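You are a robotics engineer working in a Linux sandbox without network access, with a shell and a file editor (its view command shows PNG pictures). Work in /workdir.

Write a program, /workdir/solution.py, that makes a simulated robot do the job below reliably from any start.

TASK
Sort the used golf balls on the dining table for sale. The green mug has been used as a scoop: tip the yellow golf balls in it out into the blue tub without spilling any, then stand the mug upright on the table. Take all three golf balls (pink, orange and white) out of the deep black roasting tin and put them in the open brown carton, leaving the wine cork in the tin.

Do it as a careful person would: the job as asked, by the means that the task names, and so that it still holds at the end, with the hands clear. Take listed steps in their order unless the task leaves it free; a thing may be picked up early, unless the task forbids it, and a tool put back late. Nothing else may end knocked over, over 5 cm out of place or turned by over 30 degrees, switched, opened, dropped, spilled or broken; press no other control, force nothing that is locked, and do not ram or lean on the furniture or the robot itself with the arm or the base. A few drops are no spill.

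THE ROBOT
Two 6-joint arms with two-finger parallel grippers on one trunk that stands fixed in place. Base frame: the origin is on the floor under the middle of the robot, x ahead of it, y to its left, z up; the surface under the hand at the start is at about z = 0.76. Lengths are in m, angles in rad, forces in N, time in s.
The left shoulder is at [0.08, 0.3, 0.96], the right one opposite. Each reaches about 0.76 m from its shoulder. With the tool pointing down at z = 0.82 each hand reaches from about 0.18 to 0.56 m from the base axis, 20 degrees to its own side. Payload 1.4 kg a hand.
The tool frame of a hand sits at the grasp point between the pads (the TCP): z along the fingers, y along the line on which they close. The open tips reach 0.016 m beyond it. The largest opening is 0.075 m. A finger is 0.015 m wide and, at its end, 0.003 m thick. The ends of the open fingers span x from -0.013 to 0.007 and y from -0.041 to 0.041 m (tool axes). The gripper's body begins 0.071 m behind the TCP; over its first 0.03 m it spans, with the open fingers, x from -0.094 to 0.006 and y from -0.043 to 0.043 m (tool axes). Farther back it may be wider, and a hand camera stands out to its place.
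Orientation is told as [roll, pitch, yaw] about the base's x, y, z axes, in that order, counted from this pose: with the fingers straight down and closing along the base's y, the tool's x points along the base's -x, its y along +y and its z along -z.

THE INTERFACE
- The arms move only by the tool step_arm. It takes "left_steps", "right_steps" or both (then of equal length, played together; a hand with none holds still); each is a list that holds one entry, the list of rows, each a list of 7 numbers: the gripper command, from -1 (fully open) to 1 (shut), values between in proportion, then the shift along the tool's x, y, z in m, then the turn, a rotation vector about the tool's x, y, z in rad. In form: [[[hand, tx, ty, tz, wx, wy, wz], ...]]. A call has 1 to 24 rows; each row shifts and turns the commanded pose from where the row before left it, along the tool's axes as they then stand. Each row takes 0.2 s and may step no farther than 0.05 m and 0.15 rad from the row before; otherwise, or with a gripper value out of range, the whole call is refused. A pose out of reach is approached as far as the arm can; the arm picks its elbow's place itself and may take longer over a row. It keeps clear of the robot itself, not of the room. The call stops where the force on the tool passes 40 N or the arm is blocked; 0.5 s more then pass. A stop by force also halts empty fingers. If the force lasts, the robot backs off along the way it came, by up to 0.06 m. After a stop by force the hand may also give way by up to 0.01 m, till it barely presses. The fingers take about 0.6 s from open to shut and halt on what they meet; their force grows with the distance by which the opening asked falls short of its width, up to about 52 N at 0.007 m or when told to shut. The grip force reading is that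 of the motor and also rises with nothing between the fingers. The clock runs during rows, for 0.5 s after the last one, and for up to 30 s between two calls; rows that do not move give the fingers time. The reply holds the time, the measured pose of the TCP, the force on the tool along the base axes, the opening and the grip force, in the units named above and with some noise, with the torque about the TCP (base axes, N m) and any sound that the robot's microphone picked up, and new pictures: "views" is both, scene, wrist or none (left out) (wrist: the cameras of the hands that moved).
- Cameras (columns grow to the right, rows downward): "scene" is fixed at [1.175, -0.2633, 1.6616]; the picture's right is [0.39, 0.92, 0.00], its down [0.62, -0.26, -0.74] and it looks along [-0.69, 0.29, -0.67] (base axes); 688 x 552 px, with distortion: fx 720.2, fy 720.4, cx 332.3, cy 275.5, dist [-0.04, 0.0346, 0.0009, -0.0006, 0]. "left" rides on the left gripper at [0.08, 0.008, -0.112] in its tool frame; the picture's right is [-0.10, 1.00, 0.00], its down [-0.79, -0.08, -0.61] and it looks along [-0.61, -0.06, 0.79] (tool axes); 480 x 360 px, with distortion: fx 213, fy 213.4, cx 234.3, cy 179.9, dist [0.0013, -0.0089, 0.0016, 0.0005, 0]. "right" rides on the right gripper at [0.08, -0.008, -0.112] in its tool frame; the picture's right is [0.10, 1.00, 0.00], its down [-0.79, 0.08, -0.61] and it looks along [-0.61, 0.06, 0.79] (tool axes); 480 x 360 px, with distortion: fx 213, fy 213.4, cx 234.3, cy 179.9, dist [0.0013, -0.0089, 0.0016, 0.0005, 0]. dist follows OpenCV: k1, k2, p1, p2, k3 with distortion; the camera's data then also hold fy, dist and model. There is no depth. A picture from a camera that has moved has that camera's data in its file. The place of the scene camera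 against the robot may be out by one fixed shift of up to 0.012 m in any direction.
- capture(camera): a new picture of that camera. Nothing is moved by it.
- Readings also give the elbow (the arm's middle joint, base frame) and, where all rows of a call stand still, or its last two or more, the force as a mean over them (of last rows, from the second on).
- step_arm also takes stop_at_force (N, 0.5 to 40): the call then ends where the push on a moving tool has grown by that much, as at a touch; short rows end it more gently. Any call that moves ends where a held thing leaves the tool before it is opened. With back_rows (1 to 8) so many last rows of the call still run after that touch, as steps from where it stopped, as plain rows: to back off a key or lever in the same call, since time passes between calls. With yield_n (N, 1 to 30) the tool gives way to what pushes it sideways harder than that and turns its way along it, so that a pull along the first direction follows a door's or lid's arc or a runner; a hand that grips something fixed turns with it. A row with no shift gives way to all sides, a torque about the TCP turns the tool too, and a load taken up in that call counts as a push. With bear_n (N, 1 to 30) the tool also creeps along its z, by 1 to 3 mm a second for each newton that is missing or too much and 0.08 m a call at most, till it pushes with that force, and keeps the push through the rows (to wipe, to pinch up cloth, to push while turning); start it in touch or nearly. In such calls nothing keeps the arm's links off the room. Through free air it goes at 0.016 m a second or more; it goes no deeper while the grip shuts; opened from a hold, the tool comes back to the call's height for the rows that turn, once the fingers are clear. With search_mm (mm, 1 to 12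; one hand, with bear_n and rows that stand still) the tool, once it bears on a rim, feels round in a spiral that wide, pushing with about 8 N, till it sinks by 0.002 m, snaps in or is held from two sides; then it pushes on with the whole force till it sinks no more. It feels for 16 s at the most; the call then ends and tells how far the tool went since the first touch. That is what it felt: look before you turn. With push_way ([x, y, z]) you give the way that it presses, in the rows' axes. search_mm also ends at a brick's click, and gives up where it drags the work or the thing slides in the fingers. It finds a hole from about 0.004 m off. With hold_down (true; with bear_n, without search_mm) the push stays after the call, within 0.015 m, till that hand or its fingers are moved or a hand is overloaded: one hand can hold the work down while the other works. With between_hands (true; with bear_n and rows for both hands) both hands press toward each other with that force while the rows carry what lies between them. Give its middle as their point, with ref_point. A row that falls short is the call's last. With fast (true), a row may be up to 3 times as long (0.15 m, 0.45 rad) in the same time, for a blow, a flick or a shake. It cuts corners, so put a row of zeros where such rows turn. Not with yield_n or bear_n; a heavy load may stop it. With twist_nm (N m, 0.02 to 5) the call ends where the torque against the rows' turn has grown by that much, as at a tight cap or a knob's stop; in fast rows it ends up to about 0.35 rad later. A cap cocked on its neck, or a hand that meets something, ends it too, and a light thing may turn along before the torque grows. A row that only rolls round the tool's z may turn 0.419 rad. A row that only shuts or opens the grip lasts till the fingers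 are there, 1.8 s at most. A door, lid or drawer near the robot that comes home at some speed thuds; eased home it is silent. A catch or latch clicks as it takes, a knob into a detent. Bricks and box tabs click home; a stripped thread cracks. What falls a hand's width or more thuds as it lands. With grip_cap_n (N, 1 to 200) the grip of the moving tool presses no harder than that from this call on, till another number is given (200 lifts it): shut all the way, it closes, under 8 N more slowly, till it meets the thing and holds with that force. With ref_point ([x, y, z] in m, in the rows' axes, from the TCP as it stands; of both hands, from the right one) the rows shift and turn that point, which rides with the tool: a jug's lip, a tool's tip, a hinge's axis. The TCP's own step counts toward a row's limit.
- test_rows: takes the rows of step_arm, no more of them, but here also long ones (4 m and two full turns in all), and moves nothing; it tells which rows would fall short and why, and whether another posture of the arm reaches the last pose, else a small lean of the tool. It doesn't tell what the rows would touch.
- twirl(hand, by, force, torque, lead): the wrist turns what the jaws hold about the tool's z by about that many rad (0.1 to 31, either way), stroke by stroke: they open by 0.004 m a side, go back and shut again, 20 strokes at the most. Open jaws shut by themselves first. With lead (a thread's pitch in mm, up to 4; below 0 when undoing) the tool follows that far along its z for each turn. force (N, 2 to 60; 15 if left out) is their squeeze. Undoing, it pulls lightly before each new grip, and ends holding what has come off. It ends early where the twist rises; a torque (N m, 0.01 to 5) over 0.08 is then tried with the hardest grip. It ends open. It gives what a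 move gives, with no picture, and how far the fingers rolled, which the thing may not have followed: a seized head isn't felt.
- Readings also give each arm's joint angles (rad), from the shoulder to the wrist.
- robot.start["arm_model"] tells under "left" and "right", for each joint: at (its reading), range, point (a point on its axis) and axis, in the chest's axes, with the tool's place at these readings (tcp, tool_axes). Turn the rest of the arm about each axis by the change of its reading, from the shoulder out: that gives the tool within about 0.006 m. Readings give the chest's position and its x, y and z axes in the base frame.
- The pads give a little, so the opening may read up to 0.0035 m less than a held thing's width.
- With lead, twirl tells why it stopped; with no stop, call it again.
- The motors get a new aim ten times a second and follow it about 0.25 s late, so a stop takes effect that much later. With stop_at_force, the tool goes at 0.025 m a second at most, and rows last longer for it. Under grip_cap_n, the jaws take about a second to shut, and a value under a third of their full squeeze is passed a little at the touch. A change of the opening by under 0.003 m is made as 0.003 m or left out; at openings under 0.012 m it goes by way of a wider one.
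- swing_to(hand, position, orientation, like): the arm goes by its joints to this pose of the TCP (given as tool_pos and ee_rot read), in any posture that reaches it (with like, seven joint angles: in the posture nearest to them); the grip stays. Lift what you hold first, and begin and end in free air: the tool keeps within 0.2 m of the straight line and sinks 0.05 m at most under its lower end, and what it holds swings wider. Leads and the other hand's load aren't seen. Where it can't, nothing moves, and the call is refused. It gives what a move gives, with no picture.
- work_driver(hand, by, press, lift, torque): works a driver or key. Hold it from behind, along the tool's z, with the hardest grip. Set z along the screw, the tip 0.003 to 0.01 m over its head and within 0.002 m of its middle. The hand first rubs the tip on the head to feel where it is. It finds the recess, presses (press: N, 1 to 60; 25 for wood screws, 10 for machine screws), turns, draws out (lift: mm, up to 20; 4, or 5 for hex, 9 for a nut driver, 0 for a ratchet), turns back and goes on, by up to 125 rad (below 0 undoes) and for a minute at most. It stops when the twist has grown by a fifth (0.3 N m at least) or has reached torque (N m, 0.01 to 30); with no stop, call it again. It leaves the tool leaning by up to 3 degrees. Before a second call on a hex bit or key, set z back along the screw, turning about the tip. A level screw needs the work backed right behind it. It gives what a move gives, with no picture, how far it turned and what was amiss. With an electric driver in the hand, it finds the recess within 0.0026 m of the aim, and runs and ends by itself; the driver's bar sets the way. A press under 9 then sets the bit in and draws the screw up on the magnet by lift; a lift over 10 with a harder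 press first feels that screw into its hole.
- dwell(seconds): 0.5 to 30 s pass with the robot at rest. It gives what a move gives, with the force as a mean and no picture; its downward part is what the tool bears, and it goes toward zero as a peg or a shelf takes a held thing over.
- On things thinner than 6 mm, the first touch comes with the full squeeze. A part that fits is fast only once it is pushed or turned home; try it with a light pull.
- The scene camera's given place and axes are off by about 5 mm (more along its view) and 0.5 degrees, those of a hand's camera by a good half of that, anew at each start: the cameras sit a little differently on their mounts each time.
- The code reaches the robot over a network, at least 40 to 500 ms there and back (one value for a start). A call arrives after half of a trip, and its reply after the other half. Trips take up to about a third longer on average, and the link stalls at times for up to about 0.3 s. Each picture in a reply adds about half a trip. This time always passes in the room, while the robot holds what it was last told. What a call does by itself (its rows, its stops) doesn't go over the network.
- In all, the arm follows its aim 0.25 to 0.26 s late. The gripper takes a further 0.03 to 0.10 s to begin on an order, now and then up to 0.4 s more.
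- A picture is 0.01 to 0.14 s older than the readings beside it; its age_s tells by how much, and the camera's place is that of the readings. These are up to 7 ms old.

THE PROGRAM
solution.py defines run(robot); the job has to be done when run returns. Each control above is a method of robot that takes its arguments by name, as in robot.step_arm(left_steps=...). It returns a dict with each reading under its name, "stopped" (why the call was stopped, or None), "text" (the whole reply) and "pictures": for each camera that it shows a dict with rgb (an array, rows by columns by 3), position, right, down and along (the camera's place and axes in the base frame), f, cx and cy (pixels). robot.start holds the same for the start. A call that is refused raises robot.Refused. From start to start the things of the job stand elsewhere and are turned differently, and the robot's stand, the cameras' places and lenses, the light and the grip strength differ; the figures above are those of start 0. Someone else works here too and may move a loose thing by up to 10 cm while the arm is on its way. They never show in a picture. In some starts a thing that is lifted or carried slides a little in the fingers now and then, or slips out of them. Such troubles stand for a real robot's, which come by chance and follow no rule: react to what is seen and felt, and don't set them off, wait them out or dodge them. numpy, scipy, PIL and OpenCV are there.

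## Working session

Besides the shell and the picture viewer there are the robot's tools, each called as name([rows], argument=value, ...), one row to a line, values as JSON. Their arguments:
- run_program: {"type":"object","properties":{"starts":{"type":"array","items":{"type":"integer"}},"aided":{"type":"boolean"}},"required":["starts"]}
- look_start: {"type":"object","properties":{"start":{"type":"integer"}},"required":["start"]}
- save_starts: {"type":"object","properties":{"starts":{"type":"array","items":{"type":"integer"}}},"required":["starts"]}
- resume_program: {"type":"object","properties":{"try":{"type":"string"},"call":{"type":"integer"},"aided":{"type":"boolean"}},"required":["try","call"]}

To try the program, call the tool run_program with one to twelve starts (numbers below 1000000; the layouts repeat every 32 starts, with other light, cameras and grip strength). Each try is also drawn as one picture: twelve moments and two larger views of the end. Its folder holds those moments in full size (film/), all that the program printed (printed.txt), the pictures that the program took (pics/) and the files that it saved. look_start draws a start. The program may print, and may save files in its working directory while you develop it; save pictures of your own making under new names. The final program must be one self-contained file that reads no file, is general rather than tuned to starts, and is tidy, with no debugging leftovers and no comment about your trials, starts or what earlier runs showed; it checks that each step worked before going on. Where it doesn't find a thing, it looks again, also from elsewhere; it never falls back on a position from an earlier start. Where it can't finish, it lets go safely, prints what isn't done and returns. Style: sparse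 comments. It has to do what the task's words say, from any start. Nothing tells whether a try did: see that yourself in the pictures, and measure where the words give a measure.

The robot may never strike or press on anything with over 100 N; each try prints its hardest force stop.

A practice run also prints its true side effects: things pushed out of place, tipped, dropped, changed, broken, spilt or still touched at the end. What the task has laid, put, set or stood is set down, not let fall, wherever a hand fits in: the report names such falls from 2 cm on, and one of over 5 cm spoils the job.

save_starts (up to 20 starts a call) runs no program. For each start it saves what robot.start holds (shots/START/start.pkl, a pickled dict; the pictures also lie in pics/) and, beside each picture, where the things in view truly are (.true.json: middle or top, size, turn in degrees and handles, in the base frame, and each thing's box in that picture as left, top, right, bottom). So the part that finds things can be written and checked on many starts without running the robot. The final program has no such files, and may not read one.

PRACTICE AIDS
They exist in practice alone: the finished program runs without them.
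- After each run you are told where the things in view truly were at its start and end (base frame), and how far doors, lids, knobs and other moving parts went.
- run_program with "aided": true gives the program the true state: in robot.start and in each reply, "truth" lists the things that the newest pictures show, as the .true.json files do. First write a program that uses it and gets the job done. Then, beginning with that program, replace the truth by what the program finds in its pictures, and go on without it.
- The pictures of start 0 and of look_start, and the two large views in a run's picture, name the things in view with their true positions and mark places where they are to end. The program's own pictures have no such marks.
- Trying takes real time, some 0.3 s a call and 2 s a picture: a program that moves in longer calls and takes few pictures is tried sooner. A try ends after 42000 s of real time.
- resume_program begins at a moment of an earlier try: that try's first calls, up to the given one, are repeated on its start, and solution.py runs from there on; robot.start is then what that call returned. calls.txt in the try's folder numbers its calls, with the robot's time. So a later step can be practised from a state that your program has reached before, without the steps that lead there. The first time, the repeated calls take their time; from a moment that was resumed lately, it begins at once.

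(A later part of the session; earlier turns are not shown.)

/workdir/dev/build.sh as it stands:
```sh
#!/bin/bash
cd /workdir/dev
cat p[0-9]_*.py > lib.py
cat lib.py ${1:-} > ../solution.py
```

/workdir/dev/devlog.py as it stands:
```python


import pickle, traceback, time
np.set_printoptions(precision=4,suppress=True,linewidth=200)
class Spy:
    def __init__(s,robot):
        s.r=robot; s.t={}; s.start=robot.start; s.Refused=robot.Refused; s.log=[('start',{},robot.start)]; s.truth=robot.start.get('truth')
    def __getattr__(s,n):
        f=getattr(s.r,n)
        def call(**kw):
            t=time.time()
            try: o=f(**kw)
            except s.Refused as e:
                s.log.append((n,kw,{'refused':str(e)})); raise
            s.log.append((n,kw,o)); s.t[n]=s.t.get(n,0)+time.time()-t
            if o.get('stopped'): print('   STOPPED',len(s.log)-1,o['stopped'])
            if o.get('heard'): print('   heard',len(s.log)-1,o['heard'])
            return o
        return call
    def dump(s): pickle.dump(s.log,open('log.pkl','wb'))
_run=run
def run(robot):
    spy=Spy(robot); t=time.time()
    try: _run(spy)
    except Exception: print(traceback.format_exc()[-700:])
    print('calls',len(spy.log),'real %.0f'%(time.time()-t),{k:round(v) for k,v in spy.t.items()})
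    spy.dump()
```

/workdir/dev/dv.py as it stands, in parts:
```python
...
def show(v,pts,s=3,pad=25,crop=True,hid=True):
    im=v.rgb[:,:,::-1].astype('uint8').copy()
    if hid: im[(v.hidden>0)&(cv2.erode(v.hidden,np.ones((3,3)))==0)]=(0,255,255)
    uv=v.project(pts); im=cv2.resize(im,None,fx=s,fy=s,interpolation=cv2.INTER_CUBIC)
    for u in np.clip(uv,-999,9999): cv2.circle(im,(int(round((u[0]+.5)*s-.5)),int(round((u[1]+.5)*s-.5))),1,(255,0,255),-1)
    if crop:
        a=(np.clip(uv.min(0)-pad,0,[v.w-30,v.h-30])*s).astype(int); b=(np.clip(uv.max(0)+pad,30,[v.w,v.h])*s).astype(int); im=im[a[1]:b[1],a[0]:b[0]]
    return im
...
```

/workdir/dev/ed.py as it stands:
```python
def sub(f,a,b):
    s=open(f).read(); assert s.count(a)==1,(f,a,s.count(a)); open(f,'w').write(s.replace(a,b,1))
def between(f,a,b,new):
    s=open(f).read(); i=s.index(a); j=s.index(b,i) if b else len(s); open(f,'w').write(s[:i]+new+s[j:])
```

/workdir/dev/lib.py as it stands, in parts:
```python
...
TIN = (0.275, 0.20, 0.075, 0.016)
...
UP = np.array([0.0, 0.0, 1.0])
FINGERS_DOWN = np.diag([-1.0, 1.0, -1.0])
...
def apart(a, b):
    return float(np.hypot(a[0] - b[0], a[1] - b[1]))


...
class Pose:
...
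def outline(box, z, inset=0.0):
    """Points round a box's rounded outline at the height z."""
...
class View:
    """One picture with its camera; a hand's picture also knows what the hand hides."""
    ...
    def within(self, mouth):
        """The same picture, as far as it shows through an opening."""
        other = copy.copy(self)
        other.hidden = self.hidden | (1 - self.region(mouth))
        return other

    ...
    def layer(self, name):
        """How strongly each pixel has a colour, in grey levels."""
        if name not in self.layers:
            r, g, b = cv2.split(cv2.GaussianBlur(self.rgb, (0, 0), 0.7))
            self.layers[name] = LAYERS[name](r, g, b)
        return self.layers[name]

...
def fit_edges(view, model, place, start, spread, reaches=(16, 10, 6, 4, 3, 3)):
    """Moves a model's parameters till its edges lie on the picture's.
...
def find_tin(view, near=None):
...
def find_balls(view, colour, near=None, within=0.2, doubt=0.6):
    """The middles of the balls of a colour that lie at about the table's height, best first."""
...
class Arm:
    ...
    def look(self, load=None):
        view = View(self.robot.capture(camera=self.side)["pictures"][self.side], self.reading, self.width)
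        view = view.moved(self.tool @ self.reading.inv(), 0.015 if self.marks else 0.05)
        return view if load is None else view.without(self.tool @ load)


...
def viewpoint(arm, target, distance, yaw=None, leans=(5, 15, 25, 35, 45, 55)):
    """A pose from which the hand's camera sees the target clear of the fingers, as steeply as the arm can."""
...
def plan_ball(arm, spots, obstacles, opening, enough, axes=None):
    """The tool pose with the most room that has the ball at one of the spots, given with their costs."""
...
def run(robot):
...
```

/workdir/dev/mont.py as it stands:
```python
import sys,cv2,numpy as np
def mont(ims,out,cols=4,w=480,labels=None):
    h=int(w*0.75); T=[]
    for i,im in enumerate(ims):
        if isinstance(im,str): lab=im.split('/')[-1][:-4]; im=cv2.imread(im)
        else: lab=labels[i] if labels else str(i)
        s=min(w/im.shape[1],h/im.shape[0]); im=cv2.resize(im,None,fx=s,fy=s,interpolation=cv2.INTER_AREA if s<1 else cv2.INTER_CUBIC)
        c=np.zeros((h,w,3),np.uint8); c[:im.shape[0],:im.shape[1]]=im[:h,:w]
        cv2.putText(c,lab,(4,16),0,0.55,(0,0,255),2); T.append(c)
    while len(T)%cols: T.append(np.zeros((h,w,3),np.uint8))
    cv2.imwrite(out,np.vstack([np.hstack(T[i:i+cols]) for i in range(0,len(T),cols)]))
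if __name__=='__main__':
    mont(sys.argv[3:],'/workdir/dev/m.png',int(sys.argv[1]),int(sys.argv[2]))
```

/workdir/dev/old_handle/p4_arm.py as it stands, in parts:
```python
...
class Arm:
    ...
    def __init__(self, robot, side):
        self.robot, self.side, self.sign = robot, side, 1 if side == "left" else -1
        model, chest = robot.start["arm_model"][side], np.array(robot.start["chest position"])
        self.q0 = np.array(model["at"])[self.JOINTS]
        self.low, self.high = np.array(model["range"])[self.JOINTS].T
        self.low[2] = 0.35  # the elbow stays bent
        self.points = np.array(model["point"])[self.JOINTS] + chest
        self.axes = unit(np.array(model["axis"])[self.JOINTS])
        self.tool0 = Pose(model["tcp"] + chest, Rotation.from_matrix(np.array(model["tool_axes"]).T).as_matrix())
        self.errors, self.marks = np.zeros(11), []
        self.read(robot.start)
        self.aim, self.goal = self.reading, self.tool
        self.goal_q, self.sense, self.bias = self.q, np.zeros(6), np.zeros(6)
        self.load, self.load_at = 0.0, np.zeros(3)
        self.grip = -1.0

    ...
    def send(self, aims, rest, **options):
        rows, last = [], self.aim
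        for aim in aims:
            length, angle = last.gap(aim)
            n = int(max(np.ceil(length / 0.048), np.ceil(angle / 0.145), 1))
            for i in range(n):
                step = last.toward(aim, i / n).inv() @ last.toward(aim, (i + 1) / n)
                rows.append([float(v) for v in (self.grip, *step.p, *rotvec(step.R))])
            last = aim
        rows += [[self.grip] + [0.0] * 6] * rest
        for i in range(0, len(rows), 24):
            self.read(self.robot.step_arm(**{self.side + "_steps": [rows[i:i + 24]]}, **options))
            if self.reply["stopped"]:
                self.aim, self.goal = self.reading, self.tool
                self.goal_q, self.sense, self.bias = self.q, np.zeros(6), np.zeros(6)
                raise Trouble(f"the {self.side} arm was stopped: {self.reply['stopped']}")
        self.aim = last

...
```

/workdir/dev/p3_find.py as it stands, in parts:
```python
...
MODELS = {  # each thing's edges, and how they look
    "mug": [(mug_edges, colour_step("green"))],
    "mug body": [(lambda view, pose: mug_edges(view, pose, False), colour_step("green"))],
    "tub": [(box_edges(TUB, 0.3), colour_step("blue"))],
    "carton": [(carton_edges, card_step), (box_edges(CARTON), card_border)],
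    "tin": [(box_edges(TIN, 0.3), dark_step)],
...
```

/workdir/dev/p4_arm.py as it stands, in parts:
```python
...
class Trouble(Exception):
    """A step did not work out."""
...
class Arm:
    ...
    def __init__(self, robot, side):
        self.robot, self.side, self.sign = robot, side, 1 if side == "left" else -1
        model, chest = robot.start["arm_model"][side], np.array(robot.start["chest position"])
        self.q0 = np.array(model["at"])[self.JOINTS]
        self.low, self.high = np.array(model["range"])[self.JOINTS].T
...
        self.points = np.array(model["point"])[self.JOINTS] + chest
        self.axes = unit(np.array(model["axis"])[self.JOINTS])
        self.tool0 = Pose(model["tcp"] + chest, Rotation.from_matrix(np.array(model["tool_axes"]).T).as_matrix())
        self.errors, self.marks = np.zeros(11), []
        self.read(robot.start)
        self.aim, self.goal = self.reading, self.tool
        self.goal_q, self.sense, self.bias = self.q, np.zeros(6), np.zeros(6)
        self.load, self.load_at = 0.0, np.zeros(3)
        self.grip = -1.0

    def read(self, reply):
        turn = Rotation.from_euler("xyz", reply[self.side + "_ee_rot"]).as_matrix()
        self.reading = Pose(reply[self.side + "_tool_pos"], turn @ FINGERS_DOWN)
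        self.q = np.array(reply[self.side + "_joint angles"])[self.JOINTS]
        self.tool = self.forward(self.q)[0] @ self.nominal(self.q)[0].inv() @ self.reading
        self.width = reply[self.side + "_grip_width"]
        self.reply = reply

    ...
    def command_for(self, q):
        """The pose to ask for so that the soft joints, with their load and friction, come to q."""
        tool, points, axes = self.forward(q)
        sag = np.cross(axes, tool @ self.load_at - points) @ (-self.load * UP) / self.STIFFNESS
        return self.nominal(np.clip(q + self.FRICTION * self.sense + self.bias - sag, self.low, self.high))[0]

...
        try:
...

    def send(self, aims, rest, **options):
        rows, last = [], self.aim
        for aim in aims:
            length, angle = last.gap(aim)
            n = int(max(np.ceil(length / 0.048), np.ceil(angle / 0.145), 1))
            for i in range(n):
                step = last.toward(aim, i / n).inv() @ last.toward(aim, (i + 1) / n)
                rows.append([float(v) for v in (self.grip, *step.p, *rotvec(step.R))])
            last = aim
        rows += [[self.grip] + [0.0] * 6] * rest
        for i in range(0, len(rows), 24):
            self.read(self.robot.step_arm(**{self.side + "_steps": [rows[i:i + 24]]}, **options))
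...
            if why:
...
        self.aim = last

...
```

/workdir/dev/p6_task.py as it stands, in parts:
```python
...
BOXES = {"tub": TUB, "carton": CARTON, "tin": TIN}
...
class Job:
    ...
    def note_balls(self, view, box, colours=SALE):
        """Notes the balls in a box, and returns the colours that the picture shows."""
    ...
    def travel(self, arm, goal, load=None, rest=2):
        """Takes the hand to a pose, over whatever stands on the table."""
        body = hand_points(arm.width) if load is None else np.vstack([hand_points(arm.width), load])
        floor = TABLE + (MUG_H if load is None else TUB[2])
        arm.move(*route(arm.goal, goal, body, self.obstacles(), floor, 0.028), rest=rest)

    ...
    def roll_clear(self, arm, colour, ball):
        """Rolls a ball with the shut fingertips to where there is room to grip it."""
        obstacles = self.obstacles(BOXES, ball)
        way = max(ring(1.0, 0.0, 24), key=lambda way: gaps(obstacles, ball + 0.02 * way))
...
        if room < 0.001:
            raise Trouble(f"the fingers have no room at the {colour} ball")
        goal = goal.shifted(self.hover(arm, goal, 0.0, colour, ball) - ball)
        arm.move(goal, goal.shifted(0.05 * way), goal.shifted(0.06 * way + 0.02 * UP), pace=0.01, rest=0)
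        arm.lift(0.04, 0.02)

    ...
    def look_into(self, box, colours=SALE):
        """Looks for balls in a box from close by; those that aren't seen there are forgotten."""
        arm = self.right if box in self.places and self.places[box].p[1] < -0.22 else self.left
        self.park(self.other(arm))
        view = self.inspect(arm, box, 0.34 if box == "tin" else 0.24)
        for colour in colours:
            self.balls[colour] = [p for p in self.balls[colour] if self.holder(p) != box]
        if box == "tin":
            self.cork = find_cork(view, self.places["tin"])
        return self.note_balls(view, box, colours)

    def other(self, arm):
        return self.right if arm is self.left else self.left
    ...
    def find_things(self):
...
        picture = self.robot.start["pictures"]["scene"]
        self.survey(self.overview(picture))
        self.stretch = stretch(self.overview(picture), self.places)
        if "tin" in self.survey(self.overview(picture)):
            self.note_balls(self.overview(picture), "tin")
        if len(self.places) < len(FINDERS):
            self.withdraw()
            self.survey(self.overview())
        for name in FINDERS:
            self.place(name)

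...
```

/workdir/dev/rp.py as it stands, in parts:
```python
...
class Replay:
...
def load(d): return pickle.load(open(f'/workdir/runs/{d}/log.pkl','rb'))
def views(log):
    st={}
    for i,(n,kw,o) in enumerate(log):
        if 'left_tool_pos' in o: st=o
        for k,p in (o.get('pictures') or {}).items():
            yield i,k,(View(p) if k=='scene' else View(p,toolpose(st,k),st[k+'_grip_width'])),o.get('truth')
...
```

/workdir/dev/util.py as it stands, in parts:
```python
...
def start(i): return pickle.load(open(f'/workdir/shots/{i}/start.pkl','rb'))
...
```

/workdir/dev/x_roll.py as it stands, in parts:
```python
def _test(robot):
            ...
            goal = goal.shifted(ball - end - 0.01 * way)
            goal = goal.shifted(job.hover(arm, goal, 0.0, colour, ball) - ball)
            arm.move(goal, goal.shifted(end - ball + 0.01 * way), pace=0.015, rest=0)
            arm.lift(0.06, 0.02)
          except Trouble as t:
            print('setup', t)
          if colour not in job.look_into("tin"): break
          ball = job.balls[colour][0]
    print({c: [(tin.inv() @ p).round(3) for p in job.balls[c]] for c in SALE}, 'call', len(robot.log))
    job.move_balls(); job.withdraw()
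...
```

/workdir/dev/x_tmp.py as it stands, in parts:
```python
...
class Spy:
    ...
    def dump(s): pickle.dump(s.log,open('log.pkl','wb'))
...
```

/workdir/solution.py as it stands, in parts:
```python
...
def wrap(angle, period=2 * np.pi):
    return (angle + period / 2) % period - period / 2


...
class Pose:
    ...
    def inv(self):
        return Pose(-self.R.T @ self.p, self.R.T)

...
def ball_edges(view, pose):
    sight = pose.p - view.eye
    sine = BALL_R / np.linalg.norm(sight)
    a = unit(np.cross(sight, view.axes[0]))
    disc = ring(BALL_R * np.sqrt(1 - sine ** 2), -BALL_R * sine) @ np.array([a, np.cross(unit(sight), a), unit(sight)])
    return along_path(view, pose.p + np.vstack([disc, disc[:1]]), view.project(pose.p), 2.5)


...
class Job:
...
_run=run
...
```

View /workdir/dev/m.png

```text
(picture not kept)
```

```bash
cd /workdir/dev; grep -c "def settle" p4_arm.py; cat > e1.py <<'EOF'
from ed import *
sub('p4_arm.py','self.low[2] = 0.35  # the elbow stays bent','self.low[2] = 0.45  # the elbow stays bent')
sub('p4_arm.py','''            if self.reply["stopped"]:
                self.aim, self.goal = self.reading, self.tool
                self.goal_q, self.sense, self.bias = self.q, np.zeros(6), np.zeros(6)
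                raise Trouble(f"the {self.side} arm was stopped: {self.reply['stopped']}")
''','''            why = self.reply["stopped"] or ("out of reach" in self.reply["text"] and "a row was out of reach")
            if why:
                self.settle()
                raise Trouble(f"the {self.side} arm's move ended early: {why}")
''')
sub('p4_arm.py','''    def send(self, aims''','''    def settle(self):
        """Commands the present pose outright, since rows only ever step on from the pose last commanded."""
        self.goal, self.goal_q, self.sense, self.bias = self.tool, self.q, np.zeros(6), np.zeros(6)
        aim = self.command_for(self.q)
        angles = Rotation.from_matrix(aim.R @ FINGERS_DOWN).as_euler("xyz")
        try:
            self.read(self.robot.swing_to(hand=self.side, position=aim.p.tolist(), orientation=angles.tolist(),
                                          like=list(self.reply[self.side + "_joint angles"])))
            self.aim = self.reading if self.reply["stopped"] else aim
        except self.robot.Refused:
            self.aim = self.reading

    def send(self, aims''')
sub('p6_task.py','''        picture = self.robot.start["pictures"]["scene"]
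''','''        self.left.settle()
        self.right.settle()
        picture = self.robot.start["pictures"]["scene"]
''')
sub('p6_task.py','''        goal, room = plan_ball(arm, [(0.0, ball - 0.002 * way + 0.028 * UP)], obstacles, 0.0, 0.012)
''','''        spots = [(0.5 * ahead, ball + ahead * way + 0.028 * UP) for ahead in (-0.006, -0.002, 0.002, 0.006)]
        goal, room = plan_ball(arm, spots, obstacles, 0.0, 0.005)
''')
EOF
python3 e1.py; ./build.sh devlog.py; cat t52.py; cat > t62.py <<'EOF'
from rp import *
for i,k,v,T in views(load('027_start1028')):
    if i in (73,75): 
        tin=find_tin(v).pose; w=v.within(tin@outline(TIN,TIN[2],.002)); u=np.array([155,45])
        print(v.layer('white')[22:70:4,135:178:4].round()); print(find_balls(w,'white',tin.p,doubt=2)); break
EOF
python3 t62.py
```

```text
0
from rp import *
ims=[];labs=[];cases=[]
for d in sys.argv[1:]:
    log=load(d); r=Replay(log); f=lib.fit_again; last={}
    def h(view,name,pose):
        s=f(view,name,pose)
        if name=='tub' and view.tool is not None:
            print(d,r.i,((s.pose.p-pose.p)*1e3).round(),'app',((s.apparent.p-pose.p)*1e3).round(),'met %.2f'%s.met,np.degrees(s.lean).round(1))
            cases.append((d,r.i,view,pose))
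            if apart(s.pose.p,pose.p)>.01: ims.append(show(view,MODELS['tub'][0][0](view,s.apparent)[0],3,40)); labs.append(f'{d} {r.i}')
        return s
    lib.fit_again=h
    def stop(*a): raise Done
    lib.mug_contents=stop
    try: lib.run(r)
    except Done: pass
    lib.fit_again=f
mont(ims[:9],'m.png',3,500,labs)
for c in cases: c[2].layers={}
pickle.dump(cases,open('cases/tubs.pkl','wb'))
[[  0.   0.   0.   0.   0.   1.   0.  -1.  -1.  -0.  -1.]
 [  0.   0.   3.   3.   3.   6.   9.   2.  -1.  -0.  -1.]
 [  0.   2.   5.   6.   8.  12.  18.  20.   2.  -1.   0.]
 [  0.   4.  10.  24.  33.  42.  49.  42.  25.  -1.   1.]
 [  1.   4.  15.  42.  66.  80.  87.  83.  59.  14.  -1.]
 [  1.   8.  29.  68.  94. 106. 113. 113.  99.  60.   0.]
 [  0.  18.  51.  91. 111. 125. 131. 135. 125.  91.   0.]
 [  0.  18.  50.  90. 117. 130. 143. 145. 135.  94.   1.]
 [  0.   2.  48.  86. 123. 136. 176. 162. 131.  42.  -0.]
 [ -0.  -0.   6.  74. 110. 126. 140. 145. 105.   1.  -0.]
 [ -0.   0.   0.   2.  46.  85. 104.  59.   2.   0.   1.]
 [ -0.   0.  -0.  -0.   0.   0.  -0.  -0.   0.  -0.  -1.]]
[array([0.3925, 0.1033, 0.731 ])]
```

```bash
cd /workdir/dev; ls ../runs/027_start1028; ls -la cases | head -20; cat > t63.py <<'EOF'
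# collect find_balls calls from runs, replayed with the solution that made them
import sys,os,importlib.util,pickle
d=sys.argv[1]; src=sys.argv[2]
import types; lib=types.ModuleType('lib'); exec(open(src).read(),lib.__dict__); sys.modules['lib']=lib
from rp import *
import io,contextlib
cv2.setNumThreads(1)
def pk(v): return dict(v.__dict__,layers={},rgb=v.rgb.astype('uint8'),tool=v.tool and (v.tool.p,v.tool.R))
r=Replay(load(d)); C=[]; fb=lib.find_balls
def f(v,c,*a,**k):
    if r.i>int(os.environ.get('UPTO',999)): raise Done
    o=fb(v,c,*a,**k); C.append((d,r.i,pk(v),c,a,k,o,r.truth)); return o
lib.find_balls=f
if len(sys.argv)>3: exec(open(sys.argv[3]).read().replace('len(robot.log)','0'),lib.__dict__); lib.run=lib._test
try: lib.run(r)
except (Done,lib.Trouble,lib.Lost): pass
pickle.dump(C,open(f'cases/balls_{d}.pkl','wb')); print(d,len(C),r.i)
EOF
python3 - <<'EOF'
s=open('lib.py').read()
s=s.replace('self.low[2] = 0.45','self.low[2] = 0.35').replace('        self.left.settle()\n        self.right.settle()\n','').replace('plan_ball(arm, spots, obstacles, 0.0, 0.005)','plan_ball(arm, [(0.0, ball - 0.002 * way + 0.028 * UP)], obstacles, 0.0, 0.012)')
open('lib27.py','w').write(s)
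EOF
(timeout 550 python3 t63.py 027_start1028 lib27.py x_roll.py | tail -1) & (for s in 1026 1028 1033 1035 1039 1043 1046 1047 1050 1051 1055; do timeout 100 python3 t63.py 025_start$s lib_old.py | tail -1; done); wait
```

```text
calls.txt
film
film.png
log.pkl
pics
printed.txt
solution.py
total 570168
drwxr-xr-x 2 agent agent      4096 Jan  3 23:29 .
drwxr-xr-x 4 agent agent      4096 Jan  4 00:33 ..
-rw-r--r-- 1 agent agent  23724369 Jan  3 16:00 009_start10.pkl
-rw-r--r-- 1 agent agent  32755809 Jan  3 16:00 009_start15.pkl
-rw-r--r-- 1 agent agent  27198190 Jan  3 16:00 009_start3.pkl
-rw-r--r-- 1 agent agent 258857374 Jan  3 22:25 balls.pkl
-rw-r--r-- 1 agent agent  79038537 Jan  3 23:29 cartons.pkl
-rw-r--r-- 1 agent agent  60747522 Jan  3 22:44 contents.pkl
-rw-r--r-- 1 agent agent  34075641 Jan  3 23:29 locates.pkl
-rw-r--r-- 1 agent agent  67417542 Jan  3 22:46 tubs.pkl
025_start1026 75 132
027_start1028 143 223
025_start1028 75 110
025_start1033 75 117
025_start1035 84 122
025_start1039 75 117
025_start1043 75 109
025_start1046 75 118
025_start1047 75 131
025_start1050 75 115
025_start1051 75 125
025_start1055 75 121
```

```bash
cd /workdir/dev; cat > e1.py <<'EOF'
from ed import *
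between('p3_find.py','    spread = [0.02, 0.02, 0.001 if view.tool is None else 0.02]','    trust = ','''    for height in (0.001,) if view.tool is None else (0.02, 0.001):
        fitted, met, seen = fit_edges(view, MODELS["ball"], lambda x: Pose(x, np.eye(3)), p, [0.02, 0.02, height], reaches)
        if abs(fitted[2] - p[2]) < 0.03:
            break
''')
EOF
python3 e1.py; ./build.sh devlog.py; cat > t64.py <<'EOF'
from rp import *
import glob
from multiprocessing import Pool
def un(vd):
    v=View.__new__(View); v.__dict__.update(vd); v.tool=vd['tool'] and Pose(*vd['tool']); v.rgb=v.rgb.astype('float32'); v.layers={}; return v
def one(f):
    cv2.setNumThreads(1); out=[]
    for d,i,vd,c,a,k,old,T in pickle.load(open(f,'rb')):
        v=un(vd); new=find_balls(v,c,*a,**k); B=[np.array(t['centre']) for t in T if 'golf' in t['name']]
        def tag(p): return '%d'%(1e3*min([apart(p,b) for b in B]+[.999]))
        s=['+'+tag(p) for p in new if all(apart(p,q)>.008 for q in old)]+['-'+tag(p) for p in old if all(apart(p,q)>.008 for q in new)]
        if s: out.append(f"{i}{c[0]}{'S' if len(a)>2 else ''}{''.join(s)}")
    return f[12:-4]+' '+' '.join(out)
if __name__=='__main__':
  with Pool(2) as p:
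    for s in p.imap(one,sorted(glob.glob('cases/balls_0*.pkl'))): print(s)
EOF
timeout 570 python3 t64.py
```

```text
025_start1026 
025_start1028 
025_start1033 
025_start1035 
025_start1039 
025_start1043 4yS+48
025_start1046 
025_start1047 
025_start1050 
025_start1051 122w-35
025_start1055 
027_start1028 53w+6 73w+8 75w+7 135w+7 155w+7 175w+7 181w+6
```

```bash
cd /workdir/dev; cat > e1.py <<'EOF'
from ed import *
sub('p6_task.py','''        return self.note_balls(view, box, colours)

    def other''','''        found = self.note_balls(view, box, colours)
        for end in (-0.3, 0.3):
            missing = [colour for colour in colours if colour not in found]
            if missing:
                self.travel(arm, viewpoint(arm, self.places[box] @ [end * BOXES[box][0], 0, 0.03], 0.28))
                found += self.note_balls(arm.look(), box, missing)
        return found

    def other''')
EOF
python3 e1.py; cat devlog.py x_roll.py > x_tmp.py; ./build.sh x_tmp.py
```

```text
(no output)
```

run_program(starts=[1025,1028], aided=true)

```text
start 1025: the program ran to its end; ended at 395 s after 275 calls; force stops 0; side effects: none; picture: runs/029_start1025/film.png
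truly, at the start (base frame, m): mug middle [0.541, -0.341, 0.807], turned 174.0 degrees; clean-ball tub middle [0.58, -0.174, 0.782], turned -96.0 degrees; golf ball middle [0.554, -0.355, 0.822], turned 15.0 degrees; dining table top [0.538, -0.089, 0.76], turned -96.0 degrees; muddy golf ball middle [0.489, 0.117, 0.785], turned -96.0 degrees; sale carton middle [0.449, -0.13, 0.782], turned -90.0 degrees; muddy golf ball middle [0.628, 0.103, 0.785], turned -96.0 degrees; muddy golf ball middle [0.558, 0.11, 0.785], turned -96.0 degrees; roasting tin middle [0.555, 0.11, 0.797], turned -96.0 degrees; monoxide detector test button middle [0.736, 0.178, 0.797], slid to -0.0 (shut 0.0, open 0.003); vacuum sealer start button middle [0.662, -0.694, 0.882], slid to -0.0 (shut 0.0, open 0.003); muddy golf ball middle [0.765, 0.346, 0.784], turned -10.0 degrees; wine cork middle [0.661, 0.034, 0.786], turned -96.0 degrees; monoxide detector middle [0.771, 0.204, 0.777], turned -96.0 degrees; vacuum sealer stop button middle [0.656, -0.754, 0.882], slid to -0.0 (shut 0.0, open 0.003); monoxide detector battery flap middle [0.798, 0.202, 0.798], turned to -0.0 degrees (shut 0.0, open 120.0)
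truly, at the end (base frame, m): mug middle [0.541, -0.341, 0.807], turned 174.0 degrees; clean-ball tub middle [0.57, -0.229, 0.782], turned -95.0 degrees; golf ball middle [0.554, -0.355, 0.822], turned 15.0 degrees; dining table top [0.538, -0.089, 0.76], turned -96.0 degrees; muddy golf ball middle [0.475, -0.176, 0.785], turned 59.0 degrees; sale carton middle [0.45, -0.13, 0.782], turned -90.0 degrees; muddy golf ball middle [0.465, -0.105, 0.785], turned 129.0 degrees; muddy golf ball middle [0.445, 0.125, 0.785], turned 135.0 degrees; roasting tin middle [0.554, 0.11, 0.797], turned -96.0 degrees; wine cork middle [0.661, 0.034, 0.786], turned -96.0 degrees; twenty pence coin middle [0.72, -0.137, 0.765], turned 129.0 degrees; ten pence coin middle [0.723, -0.107, 0.765], turned 146.0 degrees; one penny coin middle [0.726, -0.078, 0.765], turned 87.0 degrees; pound coin middle [0.728, -0.049, 0.765], turned -154.0 degrees; twenty pence coin middle [0.75, -0.14, 0.765], turned 129.0 degrees; pound coin middle [0.752, -0.11, 0.765], turned 17.0 degrees
truly, parts that move: monoxide detector test button slides from 0 (shut) to 3 (open) mm: -0 at the start, -0 to -0 on the way, -0 at the end; vacuum sealer start button slides from 0 (shut) to 3 (open) mm: -0 at the start, -0 to -0 on the way, -0 at the end; vacuum sealer stop button slides from 0 (shut) to 3 (open) mm: -0 at the start, -0 to -0 on the way, -0 at the end; monoxide detector battery flap turns from 0 (shut) to 120 (open) degrees: -0 at the start, -0 to -0 on the way, -0 at the end; battery tester contact slider slides from 0 (shut) to 10 (open) mm: 0 at the start, 0 to 0 on the way, 0 at the end
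orange 0 0.084; orange 1 0.043; orange 2 0.028; orange 3 0.016; setup the orange ball is not where it was
orange 4 0.017; white 0 0.132; white 1 0.045; white 2 0.02; white 3 0.005; pink 0 0.087; pink 1 0.093; pink 2 0.112; pink 3 0.172; pink 4 0.159; {'orange': [array([-0.114, -0.027,  0.026])], 'white': [array([-0.112,  0.071,  0.024])], 'pink': [array([-0.07 ,  0.067,  0.025])]} call 131
the orange ball is not where it was
the white ball is not where it was
the white ball is not where it was
the white ball is not where it was
the white ball is not where it was
the white ball is not where it was
the pink ball had to be rolled clear
the pink ball had to be rolled clear
the pink ball had to be rolled clear
the pink ball had to be rolled clear
Traceback (most recent call last):
  File "solution.py", line 1644, in run
    try: _run(spy)
         ~~~~^^^^^
  File "solution.py", line 1681, in _test
    job.move_balls(); job.withdraw()
    ~~~~~~~~~~~~~~^^
  File "solution.py", line 1590, in move_balls
    raise Trouble("not seen in the carton: " + ", ".join(to_do))
<run_path>.Trouble: not seen in the carton: white

calls 276 real 870 {'swing_to': 3, 'step_arm': 750, 'capture': 80}

start 1028: the program ran to its end; ended at 499 s after 254 calls; force stops 0; side effects: none; picture: runs/029_start1028/film.png
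truly, at the start (base frame, m): mug middle [0.531, -0.239, 0.807], turned -177.0 degrees; clean-ball tub middle [0.556, -0.112, 0.782], turned 7.0 degrees; muddy golf ball middle [0.551, -0.225, 0.788], turned -74.0 degrees; golf ball middle [0.547, -0.251, 0.822], turned 24.0 degrees; dining table top [0.491, 0.01, 0.76], turned -87.0 degrees; muddy golf ball middle [0.41, 0.205, 0.785], turned -87.0 degrees; sale carton middle [0.42, -0.074, 0.782], turned -87.0 degrees; muddy golf ball middle [0.55, 0.213, 0.785], turned -87.0 degrees; muddy golf ball middle [0.48, 0.209, 0.785], turned -87.0 degrees; roasting tin middle [0.477, 0.209, 0.797], turned -87.0 degrees; monoxide detector test button middle [0.645, 0.304, 0.797], slid to -0.0 (shut 0.0, open 0.003); wine cork middle [0.593, 0.15, 0.786], turned -87.0 degrees; monoxide detector middle [0.676, 0.335, 0.777], turned -87.0 degrees; monoxide detector battery flap middle [0.703, 0.336, 0.798], turned to -0.0 degrees (shut 0.0, open 120.0); battery tester middle [0.676, 0.189, 0.777], turned -87.0 degrees; muddy golf ball middle [0.649, 0.475, 0.784], turned -2.0 degrees
truly, at the end (base frame, m): mug middle [0.531, -0.239, 0.807], turned -177.0 degrees; clean-ball tub middle [0.556, -0.112, 0.782], turned 7.0 degrees; muddy golf ball middle [0.551, -0.225, 0.788], turned -74.0 degrees; golf ball middle [0.547, -0.251, 0.822], turned 24.0 degrees; dining table top [0.491, 0.01, 0.76], turned -87.0 degrees; muddy golf ball middle [0.364, 0.278, 0.785], turned 166.0 degrees; sale carton middle [0.42, -0.074, 0.782], turned -87.0 degrees; muddy golf ball middle [0.368, 0.142, 0.785], turned 6.0 degrees; muddy golf ball middle [0.432, 0.255, 0.785], turned -98.0 degrees; roasting tin middle [0.477, 0.209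, 0.797], turned -87.0 degrees; wine cork middle [0.593, 0.15, 0.786], turned -87.0 degrees; twenty pence coin middle [0.677, -0.01, 0.765], turned 137.0 degrees; ten pence coin middle [0.675, 0.02, 0.765], turned 155.0 degrees; one penny coin middle [0.674, 0.049, 0.765], turned 95.0 degrees; pound coin middle [0.672, 0.079, 0.765], turned -145.0 degrees; twenty pence coin middle [0.707, -0.008, 0.765], turned 137.0 degrees
truly, parts that move: monoxide detector test button slides from 0 (shut) to 3 (open) mm: -0 at the start, -0 to -0 on the way, -0 at the end; monoxide detector battery flap turns from 0 (shut) to 120 (open) degrees: -0 at the start, -0 to -0 on the way, -0 at the end; vacuum sealer start button slides from 0 (shut) to 3 (open) mm: -0 at the start, -0 to -0 on the way, -0 at the end; label printer balls button slides from 0 (shut) to 3 (open) mm: -0 at the start, -0 to -0 on the way, -0 at the end; battery tester contact slider slides from 0 (shut) to 10 (open) mm: 0 at the start, 0 to 0 on the way, 0 at the end
orange 0 0.083; orange 1 0.045; orange 2 0.014; orange 3 0.004; white 0 0.137; white 1 0.11; white 2 0.074; white 3 0.038; white 4 0.01; pink 0 0.201; pink 1 0.155; pink 2 0.113; pink 3 0.065; pink 4 0.021; {'orange': [array([-0.109,  0.075,  0.025])], 'white': [array([0.11 , 0.072, 0.023])], 'pink': [array([-0.108, -0.074,  0.023])]} call 130
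the orange ball is not where it was
the orange ball had to be rolled clear
the orange ball is not where it was
the orange ball is not where it was
the orange ball is not where it was
the white ball had to be rolled clear
the white ball is not where it was
the white ball had to be rolled clear
the white ball had to be rolled clear
the white ball had to be rolled clear
the pink ball had to be rolled clear
the pink ball had to be rolled clear
the pink ball is not where it was
the pink ball is not where it was
the pink ball is not where it was
Traceback (most recent call last):
  File "solution.py", line 1644, in run
    try: _run(spy)
         ~~~~^^^^^
  File "solution.py", line 1681, in _test
    job.move_balls(); job.withdraw()
    ~~~~~~~~~~~~~~^^
  File "solution.py", line 1590, in move_balls
    raise Trouble("not seen in the carton: " + ", ".join(to_do))
<run_path>.Trouble: not seen in the carton: orange, white, pink

calls 255 real 1040 {'swing_to': 4, 'step_arm': 860, 'capture': 144}
```

```bash
cd /workdir/dev; python3 tm.py 029_start1025 | cut -c1-700; cat > t65.py <<'EOF'
# replay a run with its own solution; show hovers and rolls
import sys,types,os
d=sys.argv[1]; src=open(f'/workdir/runs/{d}/solution.py').read().replace('len(robot.log)','robot.i')
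lib=types.ModuleType('lib'); exec(src,lib.__dict__); sys.modules['lib']=lib
from rp import *
import io,contextlib
cv2.setNumThreads(1)
log=load(d); r=Replay(log); out=[]; ims=[]; labs=[]; fb=lib.find_balls; rc=lib.Job.roll_clear; pb=lib.plan_ball; A=int(sys.argv[2])
def f(v,c,*a,**k):
    o=fb(v,c,*a,**k)
    if len(a)==2 and a[1]<.03 and not o and r.i>A and (not labs or labs[-1].split()[1]!=c or r.i>int(labs[-1].split()[0])+25):
        ims.append(show(v,ball_edges(v,Pose(a[0],np.eye(3)))[0],1,crop=False)); labs.append(f'{r.i} {c}')
    return o
def tb(T,p): return min([np.array(t['centre']) for t in T if 'golf' in t['name']],key=lambda c:apart(c,p))
last={}
def g(*a,**k): last['o']=pb(*a,**k); return last['o']
def roll(job,arm,c,ball):
    i=r.i; rc(job,arm,c,ball); G,room=last['o']; b0=tb(r.truth,ball); j=r.i
    while not log[j][2].get('pictures'): j+=1
    b1=tb(log[j][2]['truth'],b0); tin=job.places['tin']
    out.append(f"{i}-{r.i} roll {c} at {((tin.inv()@ball)*1e3).round()} goal {((G.p-ball)*1e3).round()} yaw {np.degrees(wrap(G.yaw+np.pi)):.0f} lean {np.degrees(np.arccos(min(-G.R[2,2],1))):.0f} room {room:.3f} moved {((b1-b0)*1e3).round()} cal {(arm.tool.p-arm.reading.p)[2]*1e3:.0f}")
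lib.find_balls=f; lib.Job.roll_clear=roll; lib.plan_ball=g
try:
    with contextlib.redirect_stdout(io.StringIO()): lib._run(r)
except (Done,lib.Trouble,lib.Lost): pass
print('\n'.join(out)); pickle.dump((ims,labs),open(f'/tmp/{d}.pkl','wb'))
EOF
python3 t65.py 029_start1025 131 & python3 t65.py 029_start1028 130; wait; python3 - <<'EOF'
from dv import *
a=pickle.load(open('/tmp/029_start1025.pkl','rb')); b=pickle.load(open('/tmp/029_start1028.pkl','rb'))
mont((a[0]+b[0])[:9],'m.png',3,480,(a[1]+b[1])[:9])
EOF
```

```text
## 029_start1025 15 lw 0.0 | 150 lw 40.9 | 160 tub 570 -229 782 -95 0 | 165 lw 0.0 | 174 lw 0.0 | 183 lw 0.0 | 192 lw 0.0 | 200 lw 0.0 | 207 lw 0.0 | 217 lw 0.0 | 225 lw 0.0 | 235 lw 0.0 | 259 lw 40.9
142-146 roll orange at [-107.   73.   26.] goal [-7.  4. 32.] yaw -5 lean 0 room 0.005 moved [-8.  4.  0.] cal 4
174-178 roll white at [111.  71.  24.] goal [-1. -3. 29.] yaw 58 lean 37 room 0.005 moved [-183.   -4.    0.] cal 8
191-195 roll white at [-65.  79.  25.] goal [-4. -3. 31.] yaw 12 lean 20 room 0.005 moved [  5. -15.   0.] cal 4
199-203 roll white at [-65.  61.  24.] goal [-8.  5. 31.] yaw -6 lean 20 room 0.012 moved [-2.  4.  0.] cal 4
207-211 roll white at [-66.  65.  25.] goal [-8.  5. 31.] yaw -5 lean 20 room 0.009 moved [ 20. -15.   0.] cal 4
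215-219 roll pink at [-107.  -76.   24.] goal [-5. -2. 31.] yaw -1 lean 10 room 0.004 moved [-10.   4.   0.] cal 4
223-227 roll pink at [-117.  -72.   24.] goal [-5. -1. 32.] yaw -0 lean 0 room 0.005 moved [ 0. 10.  0.] cal 4
206-212 roll pink at [-69.  67.  26.] goal [-8.  5. 31.] yaw -13 lean 20 room 0.008 moved [-3.  0.  0.] cal 12
216-220 roll pink at [-72.  67.  27.] goal [-9.  4. 31.] yaw -14 lean 20 room 0.005 moved [-2.  5.  0.] cal 13
224-230 roll pink at [-74.  72.  26.] goal [-6.  2. 31.] yaw -13 lean 20 room 0.006 moved [0. 3. 0.] cal 13
234-239 roll pink at [-74.  74.  25.] goal [-9.  4. 30.] yaw 3 lean 30 room 0.005 moved [-49. -67.   0.] cal 12
```

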